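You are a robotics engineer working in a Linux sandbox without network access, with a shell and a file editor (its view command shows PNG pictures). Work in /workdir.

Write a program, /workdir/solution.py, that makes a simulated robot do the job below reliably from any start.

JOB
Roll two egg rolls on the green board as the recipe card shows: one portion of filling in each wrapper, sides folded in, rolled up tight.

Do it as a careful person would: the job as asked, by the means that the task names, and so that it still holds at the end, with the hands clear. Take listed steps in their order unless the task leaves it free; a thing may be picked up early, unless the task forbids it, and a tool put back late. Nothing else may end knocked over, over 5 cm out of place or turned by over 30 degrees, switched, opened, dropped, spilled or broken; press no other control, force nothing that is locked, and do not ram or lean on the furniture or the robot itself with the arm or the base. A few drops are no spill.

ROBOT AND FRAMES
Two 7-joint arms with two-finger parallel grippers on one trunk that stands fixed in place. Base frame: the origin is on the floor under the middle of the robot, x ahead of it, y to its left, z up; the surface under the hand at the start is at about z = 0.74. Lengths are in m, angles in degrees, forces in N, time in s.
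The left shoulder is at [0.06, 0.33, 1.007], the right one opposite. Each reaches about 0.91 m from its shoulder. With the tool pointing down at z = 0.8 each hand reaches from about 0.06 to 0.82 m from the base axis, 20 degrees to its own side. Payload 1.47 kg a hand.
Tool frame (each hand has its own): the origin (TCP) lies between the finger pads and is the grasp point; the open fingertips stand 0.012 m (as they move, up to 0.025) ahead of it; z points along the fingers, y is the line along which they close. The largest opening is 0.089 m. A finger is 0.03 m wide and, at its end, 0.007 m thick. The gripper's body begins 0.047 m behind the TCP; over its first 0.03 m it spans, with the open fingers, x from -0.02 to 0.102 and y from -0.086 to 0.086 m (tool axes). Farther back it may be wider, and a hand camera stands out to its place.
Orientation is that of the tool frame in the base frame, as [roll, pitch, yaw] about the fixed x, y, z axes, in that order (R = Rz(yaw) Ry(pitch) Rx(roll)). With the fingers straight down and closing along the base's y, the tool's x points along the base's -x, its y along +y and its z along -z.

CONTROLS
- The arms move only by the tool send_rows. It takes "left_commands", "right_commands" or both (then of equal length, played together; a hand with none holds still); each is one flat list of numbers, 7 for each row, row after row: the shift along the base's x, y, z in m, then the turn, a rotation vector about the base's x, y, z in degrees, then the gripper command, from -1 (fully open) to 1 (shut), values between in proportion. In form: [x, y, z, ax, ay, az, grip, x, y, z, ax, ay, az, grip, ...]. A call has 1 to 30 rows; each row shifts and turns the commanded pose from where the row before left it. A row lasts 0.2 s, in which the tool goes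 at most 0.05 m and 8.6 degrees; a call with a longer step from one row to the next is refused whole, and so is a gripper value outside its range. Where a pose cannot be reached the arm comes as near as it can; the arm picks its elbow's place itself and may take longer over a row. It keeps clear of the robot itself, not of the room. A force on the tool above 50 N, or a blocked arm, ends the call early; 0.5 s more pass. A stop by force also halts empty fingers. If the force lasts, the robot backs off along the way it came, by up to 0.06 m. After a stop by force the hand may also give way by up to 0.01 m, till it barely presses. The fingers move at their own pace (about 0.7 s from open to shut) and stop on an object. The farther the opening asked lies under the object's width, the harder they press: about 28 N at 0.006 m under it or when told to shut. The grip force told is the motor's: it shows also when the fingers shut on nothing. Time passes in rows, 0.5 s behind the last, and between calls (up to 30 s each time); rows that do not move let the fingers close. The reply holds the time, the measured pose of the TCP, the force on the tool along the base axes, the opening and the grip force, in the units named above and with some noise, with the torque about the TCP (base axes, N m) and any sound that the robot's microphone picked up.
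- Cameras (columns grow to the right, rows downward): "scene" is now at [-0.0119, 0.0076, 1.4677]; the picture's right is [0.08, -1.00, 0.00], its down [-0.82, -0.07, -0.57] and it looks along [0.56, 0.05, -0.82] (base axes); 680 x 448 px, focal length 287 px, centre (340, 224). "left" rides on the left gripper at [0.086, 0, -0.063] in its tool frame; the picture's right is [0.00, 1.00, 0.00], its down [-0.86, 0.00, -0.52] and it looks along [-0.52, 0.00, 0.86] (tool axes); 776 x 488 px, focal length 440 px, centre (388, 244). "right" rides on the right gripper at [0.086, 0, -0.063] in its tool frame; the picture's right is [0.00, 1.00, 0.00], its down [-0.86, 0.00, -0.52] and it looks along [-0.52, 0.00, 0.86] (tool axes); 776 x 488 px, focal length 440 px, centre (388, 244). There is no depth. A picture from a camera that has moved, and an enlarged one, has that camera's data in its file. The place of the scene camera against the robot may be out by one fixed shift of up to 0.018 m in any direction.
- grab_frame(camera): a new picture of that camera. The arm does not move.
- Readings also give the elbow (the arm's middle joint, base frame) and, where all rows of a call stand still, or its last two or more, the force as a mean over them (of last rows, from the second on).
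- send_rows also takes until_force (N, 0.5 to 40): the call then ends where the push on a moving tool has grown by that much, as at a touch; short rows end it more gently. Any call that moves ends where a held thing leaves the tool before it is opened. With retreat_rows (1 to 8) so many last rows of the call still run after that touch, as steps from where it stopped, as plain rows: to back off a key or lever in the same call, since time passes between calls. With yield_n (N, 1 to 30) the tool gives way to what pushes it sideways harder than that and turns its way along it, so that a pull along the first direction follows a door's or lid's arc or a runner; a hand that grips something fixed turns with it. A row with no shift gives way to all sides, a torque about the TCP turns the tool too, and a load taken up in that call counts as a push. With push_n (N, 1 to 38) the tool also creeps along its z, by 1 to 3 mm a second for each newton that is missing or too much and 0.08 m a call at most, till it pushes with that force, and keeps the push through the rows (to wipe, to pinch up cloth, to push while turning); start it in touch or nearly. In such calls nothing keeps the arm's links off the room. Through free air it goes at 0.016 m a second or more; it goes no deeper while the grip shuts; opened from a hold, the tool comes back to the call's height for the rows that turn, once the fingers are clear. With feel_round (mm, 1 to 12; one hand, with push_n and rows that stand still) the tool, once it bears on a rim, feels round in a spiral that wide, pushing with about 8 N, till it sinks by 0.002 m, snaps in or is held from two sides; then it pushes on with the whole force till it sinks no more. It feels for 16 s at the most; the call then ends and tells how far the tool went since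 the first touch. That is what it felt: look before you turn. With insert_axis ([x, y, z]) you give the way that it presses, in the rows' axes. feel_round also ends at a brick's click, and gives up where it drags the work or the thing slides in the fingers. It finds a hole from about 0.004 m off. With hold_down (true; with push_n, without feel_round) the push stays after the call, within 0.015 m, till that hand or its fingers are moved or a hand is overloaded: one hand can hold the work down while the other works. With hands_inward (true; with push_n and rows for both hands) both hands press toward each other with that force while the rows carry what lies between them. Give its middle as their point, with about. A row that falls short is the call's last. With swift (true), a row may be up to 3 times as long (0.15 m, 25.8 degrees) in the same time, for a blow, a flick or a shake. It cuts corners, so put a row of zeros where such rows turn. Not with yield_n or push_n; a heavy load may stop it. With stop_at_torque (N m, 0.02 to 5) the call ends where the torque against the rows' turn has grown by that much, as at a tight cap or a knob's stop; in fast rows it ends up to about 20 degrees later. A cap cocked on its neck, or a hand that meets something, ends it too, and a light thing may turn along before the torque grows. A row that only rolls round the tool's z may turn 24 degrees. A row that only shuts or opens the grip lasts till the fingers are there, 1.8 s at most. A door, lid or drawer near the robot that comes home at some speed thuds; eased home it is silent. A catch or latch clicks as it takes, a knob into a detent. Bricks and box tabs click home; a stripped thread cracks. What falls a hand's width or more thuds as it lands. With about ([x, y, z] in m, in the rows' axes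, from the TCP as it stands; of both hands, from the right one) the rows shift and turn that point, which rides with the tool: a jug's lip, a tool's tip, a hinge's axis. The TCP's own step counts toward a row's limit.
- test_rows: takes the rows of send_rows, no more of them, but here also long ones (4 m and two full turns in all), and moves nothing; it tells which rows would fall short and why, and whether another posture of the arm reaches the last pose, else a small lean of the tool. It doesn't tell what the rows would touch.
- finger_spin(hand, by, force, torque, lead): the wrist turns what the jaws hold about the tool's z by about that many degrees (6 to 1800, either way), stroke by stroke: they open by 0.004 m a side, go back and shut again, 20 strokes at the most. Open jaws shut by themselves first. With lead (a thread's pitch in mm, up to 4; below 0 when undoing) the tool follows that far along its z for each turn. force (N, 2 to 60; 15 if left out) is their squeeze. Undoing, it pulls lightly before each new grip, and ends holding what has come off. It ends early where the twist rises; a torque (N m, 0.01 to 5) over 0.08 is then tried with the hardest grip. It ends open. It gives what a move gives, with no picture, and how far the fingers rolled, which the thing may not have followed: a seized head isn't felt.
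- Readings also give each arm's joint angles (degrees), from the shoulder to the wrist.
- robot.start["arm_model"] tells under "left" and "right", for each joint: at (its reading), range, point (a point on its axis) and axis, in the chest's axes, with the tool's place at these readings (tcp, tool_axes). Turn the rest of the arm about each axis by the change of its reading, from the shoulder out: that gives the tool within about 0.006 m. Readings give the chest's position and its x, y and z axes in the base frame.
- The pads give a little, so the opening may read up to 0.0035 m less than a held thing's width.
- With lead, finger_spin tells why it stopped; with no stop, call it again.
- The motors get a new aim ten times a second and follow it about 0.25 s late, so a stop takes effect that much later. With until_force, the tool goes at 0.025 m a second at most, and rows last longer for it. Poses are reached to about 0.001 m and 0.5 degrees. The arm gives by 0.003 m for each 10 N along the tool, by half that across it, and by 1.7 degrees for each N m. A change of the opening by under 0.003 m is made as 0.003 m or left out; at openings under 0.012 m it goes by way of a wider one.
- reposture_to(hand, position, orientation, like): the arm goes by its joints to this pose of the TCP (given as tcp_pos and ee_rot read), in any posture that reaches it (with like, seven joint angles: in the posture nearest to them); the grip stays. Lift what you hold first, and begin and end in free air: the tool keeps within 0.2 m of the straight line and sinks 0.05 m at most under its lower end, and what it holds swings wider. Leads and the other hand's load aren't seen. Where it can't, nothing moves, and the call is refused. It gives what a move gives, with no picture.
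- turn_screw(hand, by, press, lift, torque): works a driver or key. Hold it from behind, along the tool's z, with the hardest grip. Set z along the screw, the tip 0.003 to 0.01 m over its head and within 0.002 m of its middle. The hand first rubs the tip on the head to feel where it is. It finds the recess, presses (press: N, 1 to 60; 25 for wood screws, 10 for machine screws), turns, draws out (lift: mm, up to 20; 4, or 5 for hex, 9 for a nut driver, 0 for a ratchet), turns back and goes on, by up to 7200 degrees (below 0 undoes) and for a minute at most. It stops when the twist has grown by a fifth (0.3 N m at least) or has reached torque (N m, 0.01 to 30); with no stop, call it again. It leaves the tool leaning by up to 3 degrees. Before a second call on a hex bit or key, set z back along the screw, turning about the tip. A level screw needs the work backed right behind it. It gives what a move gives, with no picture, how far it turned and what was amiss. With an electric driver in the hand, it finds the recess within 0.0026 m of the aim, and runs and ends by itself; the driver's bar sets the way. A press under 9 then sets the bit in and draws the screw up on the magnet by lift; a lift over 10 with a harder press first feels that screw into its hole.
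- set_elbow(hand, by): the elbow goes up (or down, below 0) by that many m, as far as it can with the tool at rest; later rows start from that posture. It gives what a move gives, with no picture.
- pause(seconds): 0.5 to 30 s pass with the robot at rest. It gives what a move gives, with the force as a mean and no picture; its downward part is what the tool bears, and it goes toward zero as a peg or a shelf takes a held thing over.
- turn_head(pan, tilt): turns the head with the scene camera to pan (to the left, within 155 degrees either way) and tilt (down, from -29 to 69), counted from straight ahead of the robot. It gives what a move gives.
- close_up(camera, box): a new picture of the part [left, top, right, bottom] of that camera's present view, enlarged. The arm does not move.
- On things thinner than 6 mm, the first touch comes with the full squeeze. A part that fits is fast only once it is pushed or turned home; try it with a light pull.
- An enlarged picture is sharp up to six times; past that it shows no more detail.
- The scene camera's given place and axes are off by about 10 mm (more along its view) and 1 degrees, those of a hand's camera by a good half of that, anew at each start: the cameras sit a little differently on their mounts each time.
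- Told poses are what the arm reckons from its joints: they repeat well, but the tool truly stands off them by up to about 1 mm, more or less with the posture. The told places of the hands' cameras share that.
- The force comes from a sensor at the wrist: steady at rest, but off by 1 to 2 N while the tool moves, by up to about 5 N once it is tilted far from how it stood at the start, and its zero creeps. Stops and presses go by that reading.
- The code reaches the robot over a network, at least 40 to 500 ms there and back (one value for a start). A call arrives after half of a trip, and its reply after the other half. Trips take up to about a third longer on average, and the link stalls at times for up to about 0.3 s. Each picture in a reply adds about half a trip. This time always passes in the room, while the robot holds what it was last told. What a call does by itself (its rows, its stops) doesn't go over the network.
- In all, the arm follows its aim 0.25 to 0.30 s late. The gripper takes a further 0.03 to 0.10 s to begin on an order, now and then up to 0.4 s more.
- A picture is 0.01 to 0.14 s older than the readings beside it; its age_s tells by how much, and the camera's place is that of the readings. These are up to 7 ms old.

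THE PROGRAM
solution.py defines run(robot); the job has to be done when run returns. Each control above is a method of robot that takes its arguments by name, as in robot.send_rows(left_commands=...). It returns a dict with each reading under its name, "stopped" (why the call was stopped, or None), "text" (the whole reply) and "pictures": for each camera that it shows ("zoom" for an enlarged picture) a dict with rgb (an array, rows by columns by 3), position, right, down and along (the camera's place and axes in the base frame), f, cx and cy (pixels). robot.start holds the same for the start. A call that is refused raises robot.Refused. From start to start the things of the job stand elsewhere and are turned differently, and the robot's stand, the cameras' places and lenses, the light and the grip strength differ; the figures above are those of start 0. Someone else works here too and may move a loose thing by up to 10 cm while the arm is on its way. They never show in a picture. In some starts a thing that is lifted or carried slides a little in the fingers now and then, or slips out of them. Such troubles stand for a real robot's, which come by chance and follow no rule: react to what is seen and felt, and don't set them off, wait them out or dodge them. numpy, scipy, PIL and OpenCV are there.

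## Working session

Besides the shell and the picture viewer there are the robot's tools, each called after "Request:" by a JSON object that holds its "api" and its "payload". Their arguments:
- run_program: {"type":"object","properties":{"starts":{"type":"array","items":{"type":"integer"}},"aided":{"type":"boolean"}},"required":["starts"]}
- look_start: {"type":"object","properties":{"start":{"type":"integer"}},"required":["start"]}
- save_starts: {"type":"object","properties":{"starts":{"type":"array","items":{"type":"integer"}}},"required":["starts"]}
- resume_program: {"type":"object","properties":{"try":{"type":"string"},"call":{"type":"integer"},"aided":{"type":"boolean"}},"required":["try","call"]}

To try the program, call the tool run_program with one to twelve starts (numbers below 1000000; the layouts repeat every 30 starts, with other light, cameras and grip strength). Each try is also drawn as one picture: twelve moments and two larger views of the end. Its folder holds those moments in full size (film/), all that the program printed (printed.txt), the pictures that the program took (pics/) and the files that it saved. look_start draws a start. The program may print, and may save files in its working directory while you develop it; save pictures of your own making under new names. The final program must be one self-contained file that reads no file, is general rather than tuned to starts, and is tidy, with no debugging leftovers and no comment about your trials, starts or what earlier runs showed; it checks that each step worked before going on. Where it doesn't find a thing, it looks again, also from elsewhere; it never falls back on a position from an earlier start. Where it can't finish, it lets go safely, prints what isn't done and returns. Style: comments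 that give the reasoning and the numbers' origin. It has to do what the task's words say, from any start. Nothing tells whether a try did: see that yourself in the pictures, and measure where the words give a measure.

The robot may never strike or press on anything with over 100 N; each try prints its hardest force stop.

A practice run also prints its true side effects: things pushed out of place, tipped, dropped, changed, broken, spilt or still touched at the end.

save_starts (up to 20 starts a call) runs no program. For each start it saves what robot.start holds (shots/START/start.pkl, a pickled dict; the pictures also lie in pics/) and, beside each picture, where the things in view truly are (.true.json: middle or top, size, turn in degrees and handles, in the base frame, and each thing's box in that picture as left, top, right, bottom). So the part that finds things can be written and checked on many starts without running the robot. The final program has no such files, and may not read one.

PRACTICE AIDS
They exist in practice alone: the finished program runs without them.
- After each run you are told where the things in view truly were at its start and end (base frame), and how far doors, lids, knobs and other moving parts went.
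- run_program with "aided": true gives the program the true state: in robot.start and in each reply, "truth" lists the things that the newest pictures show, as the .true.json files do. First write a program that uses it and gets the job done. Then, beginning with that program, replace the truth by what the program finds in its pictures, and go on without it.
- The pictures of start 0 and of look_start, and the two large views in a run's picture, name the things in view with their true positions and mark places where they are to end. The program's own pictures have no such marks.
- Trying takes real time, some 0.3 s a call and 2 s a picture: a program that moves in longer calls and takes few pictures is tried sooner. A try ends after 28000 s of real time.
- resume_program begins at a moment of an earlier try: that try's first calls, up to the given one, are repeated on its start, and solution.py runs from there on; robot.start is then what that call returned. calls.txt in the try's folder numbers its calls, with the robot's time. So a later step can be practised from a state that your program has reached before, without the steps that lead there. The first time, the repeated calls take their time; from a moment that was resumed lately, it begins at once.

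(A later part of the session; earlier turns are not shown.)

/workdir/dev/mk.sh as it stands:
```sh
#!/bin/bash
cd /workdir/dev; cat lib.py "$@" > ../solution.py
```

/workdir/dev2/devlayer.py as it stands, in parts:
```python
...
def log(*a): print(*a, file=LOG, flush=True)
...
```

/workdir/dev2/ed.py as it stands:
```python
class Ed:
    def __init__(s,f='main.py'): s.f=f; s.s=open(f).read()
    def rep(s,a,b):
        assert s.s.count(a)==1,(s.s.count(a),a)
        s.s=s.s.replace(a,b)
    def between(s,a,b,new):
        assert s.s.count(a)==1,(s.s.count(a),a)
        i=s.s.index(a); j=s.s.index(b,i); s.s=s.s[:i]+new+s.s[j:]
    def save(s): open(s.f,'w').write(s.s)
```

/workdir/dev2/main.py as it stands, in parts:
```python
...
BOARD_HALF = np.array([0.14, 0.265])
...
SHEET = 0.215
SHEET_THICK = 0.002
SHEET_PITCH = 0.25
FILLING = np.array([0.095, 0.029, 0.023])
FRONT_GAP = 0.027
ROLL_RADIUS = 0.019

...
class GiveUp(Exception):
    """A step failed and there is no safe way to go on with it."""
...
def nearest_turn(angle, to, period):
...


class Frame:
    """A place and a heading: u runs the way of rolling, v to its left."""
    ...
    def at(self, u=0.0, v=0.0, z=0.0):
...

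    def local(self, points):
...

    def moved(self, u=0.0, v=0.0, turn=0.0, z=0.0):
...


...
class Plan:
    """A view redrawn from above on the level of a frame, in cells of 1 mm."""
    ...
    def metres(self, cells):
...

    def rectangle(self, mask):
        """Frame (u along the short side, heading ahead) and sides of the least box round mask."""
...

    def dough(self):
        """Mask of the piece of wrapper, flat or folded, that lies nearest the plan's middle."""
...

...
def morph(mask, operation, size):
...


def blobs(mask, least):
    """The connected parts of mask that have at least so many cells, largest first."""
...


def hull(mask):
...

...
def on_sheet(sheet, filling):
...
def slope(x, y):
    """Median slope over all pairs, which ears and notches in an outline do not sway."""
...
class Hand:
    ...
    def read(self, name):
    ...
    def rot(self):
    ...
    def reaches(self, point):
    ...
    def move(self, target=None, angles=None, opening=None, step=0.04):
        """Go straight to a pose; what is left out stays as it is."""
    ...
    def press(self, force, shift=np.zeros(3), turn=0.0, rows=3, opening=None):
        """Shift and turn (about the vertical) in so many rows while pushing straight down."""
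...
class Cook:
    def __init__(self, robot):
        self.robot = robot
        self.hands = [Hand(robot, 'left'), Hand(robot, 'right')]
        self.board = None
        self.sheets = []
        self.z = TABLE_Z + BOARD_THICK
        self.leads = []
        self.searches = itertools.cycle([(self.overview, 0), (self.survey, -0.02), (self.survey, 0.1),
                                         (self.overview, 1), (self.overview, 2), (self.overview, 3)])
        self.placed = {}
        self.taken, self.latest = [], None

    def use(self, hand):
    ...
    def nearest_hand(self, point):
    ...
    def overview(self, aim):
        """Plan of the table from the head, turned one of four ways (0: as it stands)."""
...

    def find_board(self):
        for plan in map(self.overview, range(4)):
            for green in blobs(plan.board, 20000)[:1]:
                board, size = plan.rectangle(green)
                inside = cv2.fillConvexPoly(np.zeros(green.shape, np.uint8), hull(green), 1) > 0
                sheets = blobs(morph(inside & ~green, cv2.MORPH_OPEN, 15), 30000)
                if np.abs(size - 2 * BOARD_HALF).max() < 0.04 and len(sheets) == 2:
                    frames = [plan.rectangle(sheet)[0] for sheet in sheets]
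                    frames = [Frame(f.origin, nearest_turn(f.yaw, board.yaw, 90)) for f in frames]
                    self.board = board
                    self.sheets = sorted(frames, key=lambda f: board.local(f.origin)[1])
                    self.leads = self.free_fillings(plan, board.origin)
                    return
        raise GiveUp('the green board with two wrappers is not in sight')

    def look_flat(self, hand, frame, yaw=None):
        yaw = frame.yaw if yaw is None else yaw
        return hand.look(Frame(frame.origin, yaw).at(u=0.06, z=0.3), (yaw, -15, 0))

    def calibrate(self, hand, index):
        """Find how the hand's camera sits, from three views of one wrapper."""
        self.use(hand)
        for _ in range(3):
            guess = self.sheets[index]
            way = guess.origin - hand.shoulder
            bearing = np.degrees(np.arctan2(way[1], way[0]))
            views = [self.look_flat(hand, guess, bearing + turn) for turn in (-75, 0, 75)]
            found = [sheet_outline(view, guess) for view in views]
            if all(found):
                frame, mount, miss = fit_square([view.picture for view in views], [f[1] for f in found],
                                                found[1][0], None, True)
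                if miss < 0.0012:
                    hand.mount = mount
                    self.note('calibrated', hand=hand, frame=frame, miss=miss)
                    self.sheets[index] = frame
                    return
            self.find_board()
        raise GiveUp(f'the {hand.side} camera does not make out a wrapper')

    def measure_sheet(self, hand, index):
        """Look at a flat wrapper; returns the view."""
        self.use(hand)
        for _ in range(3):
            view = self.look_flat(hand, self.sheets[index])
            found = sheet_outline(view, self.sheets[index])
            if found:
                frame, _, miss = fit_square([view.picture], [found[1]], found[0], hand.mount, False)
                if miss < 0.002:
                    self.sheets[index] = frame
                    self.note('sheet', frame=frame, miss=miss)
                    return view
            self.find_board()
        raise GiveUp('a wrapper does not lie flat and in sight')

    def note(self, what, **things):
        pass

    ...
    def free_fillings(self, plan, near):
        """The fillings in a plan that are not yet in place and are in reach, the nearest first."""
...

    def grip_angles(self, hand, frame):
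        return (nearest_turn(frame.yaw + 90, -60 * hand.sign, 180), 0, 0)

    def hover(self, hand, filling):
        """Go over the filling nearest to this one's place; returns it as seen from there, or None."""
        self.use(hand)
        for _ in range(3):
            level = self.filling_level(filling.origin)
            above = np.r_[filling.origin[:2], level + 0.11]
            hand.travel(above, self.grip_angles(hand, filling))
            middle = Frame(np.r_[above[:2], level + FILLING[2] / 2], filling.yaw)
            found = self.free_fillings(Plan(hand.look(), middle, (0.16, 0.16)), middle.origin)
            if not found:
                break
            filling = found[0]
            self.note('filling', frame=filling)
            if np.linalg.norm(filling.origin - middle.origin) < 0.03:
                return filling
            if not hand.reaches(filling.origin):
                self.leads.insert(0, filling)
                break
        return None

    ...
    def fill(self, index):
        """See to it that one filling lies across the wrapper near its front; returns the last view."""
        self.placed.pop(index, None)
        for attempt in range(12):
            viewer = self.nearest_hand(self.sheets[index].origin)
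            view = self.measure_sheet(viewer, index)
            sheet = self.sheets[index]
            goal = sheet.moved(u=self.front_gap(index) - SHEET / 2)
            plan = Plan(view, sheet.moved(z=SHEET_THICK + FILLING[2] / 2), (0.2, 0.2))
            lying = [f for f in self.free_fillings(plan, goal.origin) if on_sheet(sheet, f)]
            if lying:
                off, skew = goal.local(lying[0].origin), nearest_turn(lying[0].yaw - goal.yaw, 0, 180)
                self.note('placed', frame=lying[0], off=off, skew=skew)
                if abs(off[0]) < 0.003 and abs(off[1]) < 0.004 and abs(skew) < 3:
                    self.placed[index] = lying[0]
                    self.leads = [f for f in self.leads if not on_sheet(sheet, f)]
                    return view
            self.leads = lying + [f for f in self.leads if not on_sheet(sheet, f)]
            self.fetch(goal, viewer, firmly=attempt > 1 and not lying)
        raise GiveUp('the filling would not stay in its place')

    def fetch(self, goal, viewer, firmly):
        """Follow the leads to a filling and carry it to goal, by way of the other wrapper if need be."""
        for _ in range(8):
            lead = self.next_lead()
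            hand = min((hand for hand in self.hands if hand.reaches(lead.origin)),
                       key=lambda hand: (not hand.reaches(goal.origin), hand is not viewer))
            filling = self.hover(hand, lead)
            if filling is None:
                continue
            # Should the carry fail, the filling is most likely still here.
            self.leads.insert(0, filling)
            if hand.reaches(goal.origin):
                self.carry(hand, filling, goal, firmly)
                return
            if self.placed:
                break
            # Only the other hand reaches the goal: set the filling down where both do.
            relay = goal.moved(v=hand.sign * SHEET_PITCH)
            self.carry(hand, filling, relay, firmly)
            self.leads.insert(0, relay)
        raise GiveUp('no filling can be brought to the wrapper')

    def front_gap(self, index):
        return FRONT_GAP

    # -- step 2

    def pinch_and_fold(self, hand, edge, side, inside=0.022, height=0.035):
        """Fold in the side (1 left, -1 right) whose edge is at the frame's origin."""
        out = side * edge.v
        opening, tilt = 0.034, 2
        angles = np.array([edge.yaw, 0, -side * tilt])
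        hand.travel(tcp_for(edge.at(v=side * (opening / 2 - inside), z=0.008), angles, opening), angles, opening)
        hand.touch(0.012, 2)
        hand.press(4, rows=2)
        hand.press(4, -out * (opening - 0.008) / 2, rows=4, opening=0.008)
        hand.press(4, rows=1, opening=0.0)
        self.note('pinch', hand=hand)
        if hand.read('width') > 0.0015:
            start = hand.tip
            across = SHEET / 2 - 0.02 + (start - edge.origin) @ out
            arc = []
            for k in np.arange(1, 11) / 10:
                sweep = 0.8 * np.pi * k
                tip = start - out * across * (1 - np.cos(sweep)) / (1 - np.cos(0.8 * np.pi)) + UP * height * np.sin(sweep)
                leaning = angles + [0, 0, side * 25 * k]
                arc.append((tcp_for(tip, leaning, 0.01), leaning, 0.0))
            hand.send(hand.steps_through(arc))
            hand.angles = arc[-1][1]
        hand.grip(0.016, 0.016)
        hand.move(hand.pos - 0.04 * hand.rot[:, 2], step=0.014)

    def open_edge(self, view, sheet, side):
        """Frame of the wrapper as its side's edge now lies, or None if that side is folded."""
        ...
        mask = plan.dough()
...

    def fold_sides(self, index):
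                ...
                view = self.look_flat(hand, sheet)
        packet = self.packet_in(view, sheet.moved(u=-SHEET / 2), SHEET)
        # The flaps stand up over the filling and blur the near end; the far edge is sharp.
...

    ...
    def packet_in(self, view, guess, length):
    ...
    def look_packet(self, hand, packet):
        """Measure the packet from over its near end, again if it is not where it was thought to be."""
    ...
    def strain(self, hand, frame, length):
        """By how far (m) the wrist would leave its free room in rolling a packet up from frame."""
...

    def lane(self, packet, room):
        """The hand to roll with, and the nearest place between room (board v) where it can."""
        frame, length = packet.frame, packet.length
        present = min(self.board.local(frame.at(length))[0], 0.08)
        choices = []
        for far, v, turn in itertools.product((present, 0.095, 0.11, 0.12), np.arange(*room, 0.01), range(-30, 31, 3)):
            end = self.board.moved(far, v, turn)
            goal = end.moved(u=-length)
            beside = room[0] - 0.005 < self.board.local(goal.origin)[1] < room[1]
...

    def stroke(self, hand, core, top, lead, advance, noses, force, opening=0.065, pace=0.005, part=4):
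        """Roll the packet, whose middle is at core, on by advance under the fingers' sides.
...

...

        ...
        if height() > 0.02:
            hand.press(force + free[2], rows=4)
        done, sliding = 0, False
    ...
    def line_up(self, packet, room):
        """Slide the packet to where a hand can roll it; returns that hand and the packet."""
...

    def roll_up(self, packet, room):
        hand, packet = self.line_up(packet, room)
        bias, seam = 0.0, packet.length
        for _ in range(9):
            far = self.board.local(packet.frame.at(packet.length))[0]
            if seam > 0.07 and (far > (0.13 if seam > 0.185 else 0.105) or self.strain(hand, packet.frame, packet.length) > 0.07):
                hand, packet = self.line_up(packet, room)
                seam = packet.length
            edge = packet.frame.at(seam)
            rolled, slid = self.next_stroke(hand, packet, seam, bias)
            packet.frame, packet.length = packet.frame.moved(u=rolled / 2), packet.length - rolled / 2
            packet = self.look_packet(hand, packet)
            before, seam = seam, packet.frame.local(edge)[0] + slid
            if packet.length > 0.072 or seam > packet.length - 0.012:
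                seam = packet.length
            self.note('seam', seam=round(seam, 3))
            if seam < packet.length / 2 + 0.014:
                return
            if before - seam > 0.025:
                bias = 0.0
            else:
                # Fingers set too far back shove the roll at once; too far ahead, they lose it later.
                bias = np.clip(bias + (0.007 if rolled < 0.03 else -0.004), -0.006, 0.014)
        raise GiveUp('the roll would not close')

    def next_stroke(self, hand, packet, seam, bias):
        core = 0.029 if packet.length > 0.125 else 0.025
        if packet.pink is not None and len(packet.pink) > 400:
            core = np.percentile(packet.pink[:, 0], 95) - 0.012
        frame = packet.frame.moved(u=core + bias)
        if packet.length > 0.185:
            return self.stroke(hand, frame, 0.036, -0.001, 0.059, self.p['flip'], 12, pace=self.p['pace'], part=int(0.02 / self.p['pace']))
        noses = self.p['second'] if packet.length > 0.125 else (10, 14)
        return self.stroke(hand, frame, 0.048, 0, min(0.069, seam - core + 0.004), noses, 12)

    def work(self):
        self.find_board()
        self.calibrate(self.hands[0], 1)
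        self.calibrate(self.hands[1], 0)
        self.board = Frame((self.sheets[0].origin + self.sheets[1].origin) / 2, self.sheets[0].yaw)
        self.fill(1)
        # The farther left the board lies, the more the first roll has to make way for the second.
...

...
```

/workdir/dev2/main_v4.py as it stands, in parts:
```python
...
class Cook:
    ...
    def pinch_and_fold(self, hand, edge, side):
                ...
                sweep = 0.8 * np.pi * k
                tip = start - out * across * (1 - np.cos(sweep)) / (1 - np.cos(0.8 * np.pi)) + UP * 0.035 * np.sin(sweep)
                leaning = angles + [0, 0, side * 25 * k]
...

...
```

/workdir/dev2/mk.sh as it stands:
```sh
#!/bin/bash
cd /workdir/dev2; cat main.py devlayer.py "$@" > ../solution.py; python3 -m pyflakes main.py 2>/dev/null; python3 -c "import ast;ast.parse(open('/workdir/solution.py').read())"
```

```bash
cd /workdir/dev2; python3 - <<'E'
from ed import Ed
e=Ed()
e.rep('FRONT_GAP = 0.027\n','FRONT_GAP = 0.0265\nFOLDED_HALF = 0.055\nCLOSED = 0.06\nSTATIONS = np.arange(-0.09, 0.091, 0.01)\n')
# board and sheets
e.between('    def find_board(self):','    def look_flat(','''    def find_board(self, wanted):
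        """Find the board, and on it the flat wrappers that are wanted (0: right, 1: left)."""
        for plan in map(self.overview, range(4)):
            for green in blobs(plan.board, 20000)[:1]:
                board, size = plan.rectangle(green)
                inside = cv2.fillConvexPoly(np.zeros(green.shape, np.uint8), hull(green), 1) > 0
                frames = [plan.rectangle(sheet)[0] for sheet in blobs(morph(inside & ~green, cv2.MORPH_OPEN, 15), 30000)]
                sheets = {int(board.local(f.origin)[1] > 0): Frame(f.origin, nearest_turn(f.yaw, board.yaw, 90))
                          for f in frames}
                if np.abs(size - 2 * BOARD_HALF).max() < 0.04 and all(index in sheets for index in wanted):
                    self.board = board
                    self.sheets.update({index: sheets[index] for index in wanted})
                    self.leads = self.free_fillings(plan, board.origin)
                    return
        raise GiveUp('the green board with its wrappers is not in sight')

    def put_sheet(self, index, frame):
        """Take a wrapper's place from a hand camera, and with it the board's, which is then good to 2 mm."""
        self.sheets[index] = frame
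        self.board = frame.moved(v=(0.5 - index) * SHEET_PITCH)

''')
e.rep('''        self.sheets = []
''','''        self.sheets = {}
''')
e.rep('''                    self.sheets[index] = frame
                    return
            self.find_board()''','''                    self.put_sheet(index, frame)
                    return
            self.find_board([index])''')
e.rep('''                    self.sheets[index] = frame
                    self.note('sheet', frame=frame, miss=miss)
                    return view
            self.find_board()''','''                    self.put_sheet(index, frame)
                    self.note('sheet', frame=frame, miss=miss)
                    return view
            self.find_board([index])''')
e.rep('''        self.find_board()
        self.calibrate(self.hands[0], 1)''','''        self.find_board([0, 1])
        self.calibrate(self.hands[0], 1)''')
e.rep('''        self.board = Frame((self.sheets[0].origin + self.sheets[1].origin) / 2, self.sheets[0].yaw)
''','')
# leads
e.rep('''    def grip_angles(self''','''    def look_for_strays(self):
        """A filling is not where it should be: what the head sees now goes before the older leads."""
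        seen = self.free_fillings(self.overview(0), self.board.origin)
        self.leads = seen + [old for old in self.leads
                             if all(np.linalg.norm((old.origin - new.origin)[:2]) > 0.04 for new in seen)]

    def grip_angles(self''')
e.rep('''                if abs(off[0]) < 0.003 and abs(off[1]) < 0.004 and abs(skew) < 3:''','''                # This slanting view errs by 3 mm. Each new grip may dent the filling, so the bar drops.
                if max(*np.abs(off) / 0.005, abs(skew) / 4) < 1 + 0.3 * mended:''')
e.rep('''                    return view
            self.leads = lying + [f for f in self.leads if not on_sheet(sheet, f)]
            self.fetch(goal, viewer, firmly=attempt > 1 and not lying)''','''                    return view
                mended += 1
            elif attempt:
                self.look_for_strays()
            self.leads = lying + [f for f in self.leads if not (lying and on_sheet(sheet, f))]
            self.fetch(goal, viewer, firmly=attempt > 1 and not lying)''')
e.rep('''        self.placed.pop(index, None)
''','''        self.placed.pop(index, None)
        mended = 0
''')
e.rep('''            if filling is None:
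                continue
''','''            if filling is None:
                if not self.leads or not self.leads[0] is self.sighted:
                    self.look_for_strays()
                continue
''') if 0 else None
e.rep('''            if not found:
                break
            filling = found[0]''','''            if not found:
                self.look_for_strays()
                break
            filling = found[0]''')
# folding
e.rep("def pinch_and_fold(self, hand, edge, side, inside=0.022, height=0.035):","def pinch_and_fold(self, hand, edge, side, gap, inside):")
e.rep("UP * height * np.sin(sweep)","UP * 0.035 * np.sin(sweep)")
e.rep("""        if hand.read('width') > 0.0015:
            start = hand.tip
            across = SHEET / 2 - 0.02""","""        held = hand.read('width') > 0.0015
        if held:
            start = hand.tip
            across = gap - 0.02""")
e.rep('''        hand.move(hand.pos - 0.04 * hand.rot[:, 2], step=0.014)
''','''        hand.move(hand.pos - 0.04 * hand.rot[:, 2], step=0.014)
        return held
''')
e.between('    def open_edge(','        packet = self.packet_in(view, sheet.moved(u=-SHEET / 2)','''    def side_gaps(self, view, sheet, side):
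        """The wrapper's frame, from its far edge and its other side, and how far out this side lies at STATIONS."""
        plan = Plan(view, sheet.moved(z=SHEET_THICK), (0.2, 0.2))
        mask = plan.dough()
        if mask is None:
            raise GiveUp('the wrapper is out of sight')
        u, v = plan.metres(np.argwhere(mask)).T
        this, other = [np.array([np.max(way * v[np.abs(u - a) < 0.003], initial=0) for a in STATIONS])
                       for way in (side, -side)]
        middle = side * ((SHEET / 2 if np.median(other) > 0.085 else FOLDED_HALF) - other)
        turn = slope(STATIONS, middle)
        shift = np.median(middle - turn * STATIONS)
        far = np.median([np.max(u[np.abs(v - shift - b) < 0.003], initial=0) for b in (-0.03, 0, 0.03)])
        gaps = this - side * (shift + turn * STATIONS)
        self.note('edge', side=side, edge=gaps[::3].round(3), shift=round(shift, 4), turn=round(turn, 3), far=round(far, 3))
        return sheet.moved(far - SHEET / 2, shift, np.degrees(turn)), gaps

    def fold_sides(self, index):
        view = self.fill(index)
        sheet = self.sheets[index]
        hand = self.nearest_hand(sheet.origin)
        for side in (-1, 1):
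            inside = 0.0205
            for attempt in range(6):
                sheet, gaps = self.side_gaps(view, sheet, side)
                still_open = STATIONS[gaps > FOLDED_HALF + 0.02]
                if len(still_open) < 2:
                    break
                if attempt == 5:
                    raise GiveUp('a side would not stay folded in')
                # Held just ahead of the filling, the flap comes over both that and the tail.
                u = -0.04 if still_open[0] < -0.055 and still_open[-1] > -0.025 else np.median(still_open)
                beside = np.abs(STATIONS - u) < 0.035
                gap, flare = np.median(gaps[np.abs(STATIONS - u) < 0.015]), slope(STATIONS[beside], gaps[beside])
                edge = sheet.moved(u, side * gap, side * np.degrees(np.arctan(flare)))
                if not self.pinch_and_fold(hand, edge, side, gap, inside):
                    inside += 0.002
                view = self.look_flat(hand, sheet)
''')
# lanes
e.rep('''        present = min(self.board.local(frame.at(length))[0], 0.08)
''','''        present = min(self.far_corner(packet), 0.08)
''')
e.rep('''            end = self.board.moved(far, v, turn)
''','''            end = self.board.moved(far - FOLDED_HALF * abs(np.sin(np.radians(turn))), v, turn)
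''')
e.rep('''    def lane(self, packet, room):''','''    def far_corner(self, packet):
        """How far ahead of the board's middle the tail reaches."""
        return self.board.local(packet.frame.at(packet.length, np.array([-FOLDED_HALF, FOLDED_HALF])))[:, 0].max()

    def lane(self, packet, room):''')
e.rep("hand.press(force + free[2], rows=4)","hand.press(force + free[2], rows=2)")
e.between('    def roll_up(self, packet, room):','    def work(self):','''    def roll_up(self, packet, room):
        hand, packet = self.line_up(packet, room)
        bias, seam, finishing, mishaps = 0.0, packet.length, 0, 0
        for _ in range(11):
            try:
                cramped = self.far_corner(packet) > (0.132 if seam > 0.185 else 0.1)
                if seam > 0.07 and (cramped or self.strain(hand, packet.frame, packet.length) > 0.07):
                    hand, packet = self.line_up(packet, room)
                    seam = packet.length
                edge = packet.frame.at(seam)
                rolled, slid = self.next_stroke(hand, packet, seam, bias)
            except GiveUp:
                mishaps += 1
                if mishaps > 2:
                    raise
                self.note('mishap')
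                edge, rolled, slid = packet.frame.at(seam), 0, 0
            finishing += packet.length < CLOSED
            packet.frame, packet.length = packet.frame.moved(u=rolled / 2), packet.length - rolled / 2
            packet = self.look_packet(self.use(hand), packet)
            # Once the far edge is hidden under the roll, it is taken to lie where it last lay.
            before, seam = seam, min(packet.frame.local(edge)[0] + slid, packet.length - 0.003)
            if packet.length > 0.072 or (packet.length > CLOSED and seam > packet.length - 0.012):
                seam = packet.length
            self.note('seam', seam=round(seam, 3))
            if seam < packet.length / 2 + 0.014 or (finishing > 2 and packet.length < CLOSED):
                return
            if before - seam > 0.025 or packet.length < CLOSED:
                bias = 0.0
            else:
                # Fingers set too far back shove the roll at once; too far ahead, they lose it later.
                bias = np.clip(bias + (0.004 if rolled < 0.03 else -0.003), -0.005, 0.008)
        raise GiveUp('the roll would not close')

    def next_stroke(self, hand, packet, seam, bias):
        core = 0.028 if packet.length > 0.135 else 0.024
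        if packet.pink is not None and len(packet.pink) > 400:
            core = np.percentile(packet.pink[:, 0], 95) - 0.012
        frame = packet.frame.moved(u=core + bias)
        if packet.length > 0.185:
            return self.stroke(hand, frame, 0.036, -0.001, 0.059, (8, 15), 12, pace=0.002, part=10)
        if packet.length > 0.135:
            return self.stroke(hand, frame, 0.048, 0, 0.069, self.p['second'], 12, pace=self.p['pace'], part=int(0.0201 / self.p['pace']))
        return self.stroke(hand, frame, 0.048, self.p['lead'], min(0.069, seam - core + 0.004), (10, 14), 12)

''')
e.rep("goal = sheet.moved(u=self.front_gap(index) - SHEET / 2)","goal = sheet.moved(u=FRONT_GAP - SHEET / 2)")
e.rep('''    def front_gap(self, index):
        return FRONT_GAP

''','')
e.save()
E
cat > x_c.py <<'E'
class X(DevCook):
    def __init__(s, robot):
        super().__init__(robot)
        rng = np.random.default_rng()
        g, n, k = rng.permutation(2), rng.permutation(2), rng.permutation(2)
        s.P = [dict(second=[(12, 14), (18, 18)][n[i]], pace=[0.0025, 0.005][k[i]], lead=[-0.001, -0.004][g[i]]) for i in range(2)]
    def roll_up(s, packet, room):
        s.p = s.P[s.index]; log('PARAMS', s.p)
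        return super().roll_up(packet, room)
COOK = X
E
./mk.sh x_c.py; python3 undef.py main.py; sed -n '/def fill(/,/def pinch_and_fold/p' main.py; cat t5.py | head -40
```

```text
undefined set()
attrs {'p'}
unused {'__init__', '_', 'run'}
    def fill(self, index):
        """See to it that one filling lies across the wrapper near its front; returns the last view."""
        self.placed.pop(index, None)
        mended = 0
        for attempt in range(12):
            viewer = self.nearest_hand(self.sheets[index].origin)
            view = self.measure_sheet(viewer, index)
            sheet = self.sheets[index]
            goal = sheet.moved(u=FRONT_GAP - SHEET / 2)
            plan = Plan(view, sheet.moved(z=SHEET_THICK + FILLING[2] / 2), (0.2, 0.2))
            lying = [f for f in self.free_fillings(plan, goal.origin) if on_sheet(sheet, f)]
            if lying:
                off, skew = goal.local(lying[0].origin), nearest_turn(lying[0].yaw - goal.yaw, 0, 180)
                self.note('placed', frame=lying[0], off=off, skew=skew)
                # This slanting view errs by 3 mm. Each new grip may dent the filling, so the bar drops.
                if max(*np.abs(off) / 0.005, abs(skew) / 4) < 1 + 0.3 * mended:
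                    self.placed[index] = lying[0]
                    self.leads = [f for f in self.leads if not on_sheet(sheet, f)]
                    return view
                mended += 1
            elif attempt:
                self.look_for_strays()
            self.leads = lying + [f for f in self.leads if not (lying and on_sheet(sheet, f))]
            self.fetch(goal, viewer, firmly=attempt > 1 and not lying)
        raise GiveUp('the filling would not stay in its place')

    def fetch(self, goal, viewer, firmly):
        """Follow the leads to a filling and carry it to goal, by way of the other wrapper if need be."""
        for _ in range(8):
            lead = self.next_lead()
            hand = min((hand for hand in self.hands if hand.reaches(lead.origin)),
                       key=lambda hand: (not hand.reaches(goal.origin), hand is not viewer))
            filling = self.hover(hand, lead)
            if filling is None:
                continue
            # Should the carry fail, the filling is most likely still here.
            self.leads.insert(0, filling)
            if hand.reaches(goal.origin):
                self.carry(hand, filling, goal, firmly)
                return
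            if self.placed:
                break
            # Only the other hand reaches the goal: set the filling down where both do.
            relay = goal.moved(v=hand.sign * SHEET_PITCH)
            self.carry(hand, filling, relay, firmly)
            self.leads.insert(0, relay)
        raise GiveUp('no filling can be brought to the wrapper')

    # -- step 2

    def pinch_and_fold(self, hand, edge, side, gap, inside):
import sys,time; sys.path.insert(0,'/workdir/dev2')
from main import *
class H: pass
c=Cook.__new__(Cook); c.hands=[]
for s in (1,-1):
    h=H(); h.sign=s; h.shoulder=np.array([0.06,0.33*s,1.007]); h.side='lr'[s<0]; c.hands.append(h)
for (x,y,yaw) in [(.501,.157,-5),(.6,.175,-4),(.568,.216,1),(.605,.18,-6),(.563,.224,-2),(.498,.109,7),(.498,.222,-8),(.388,.147,-4),(.529,.083,6),(.422,.028,-1),(.399,.175,10),(0.388,0.03,10),(0.388,0.03,-10),(0.388,0.22,-10),(0.388,0.22,10),(0.61,0.23,8),(0.61,0.23,-10),(.61,.03,10),(.61,.03,-10)]:
    c.board=Frame([x,y,0.752],yaw); c.taken=[]; out=''
    for v,room in ((-0.125,(-0.18,-.115)),(0.125,(-.18,0.185))):
        p=H(); p.frame=c.board.moved(-0.1075,v); p.length=0.215
        t=time.time(); h,g=c.lane(p,room); out+=' | %s far %s near %s turn %d strain %.3f'%(h.side,c.board.local(g.at(0.215)).round(3),g.origin[:2].round(2),g.yaw-yaw,c.strain(h,g,0.215))
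        c.taken=[g.at(u,v) for u in (0.18,0.24) for v in (-.065,.065)]
    print((x,y,yaw),out)
print(time.time()-t)
```

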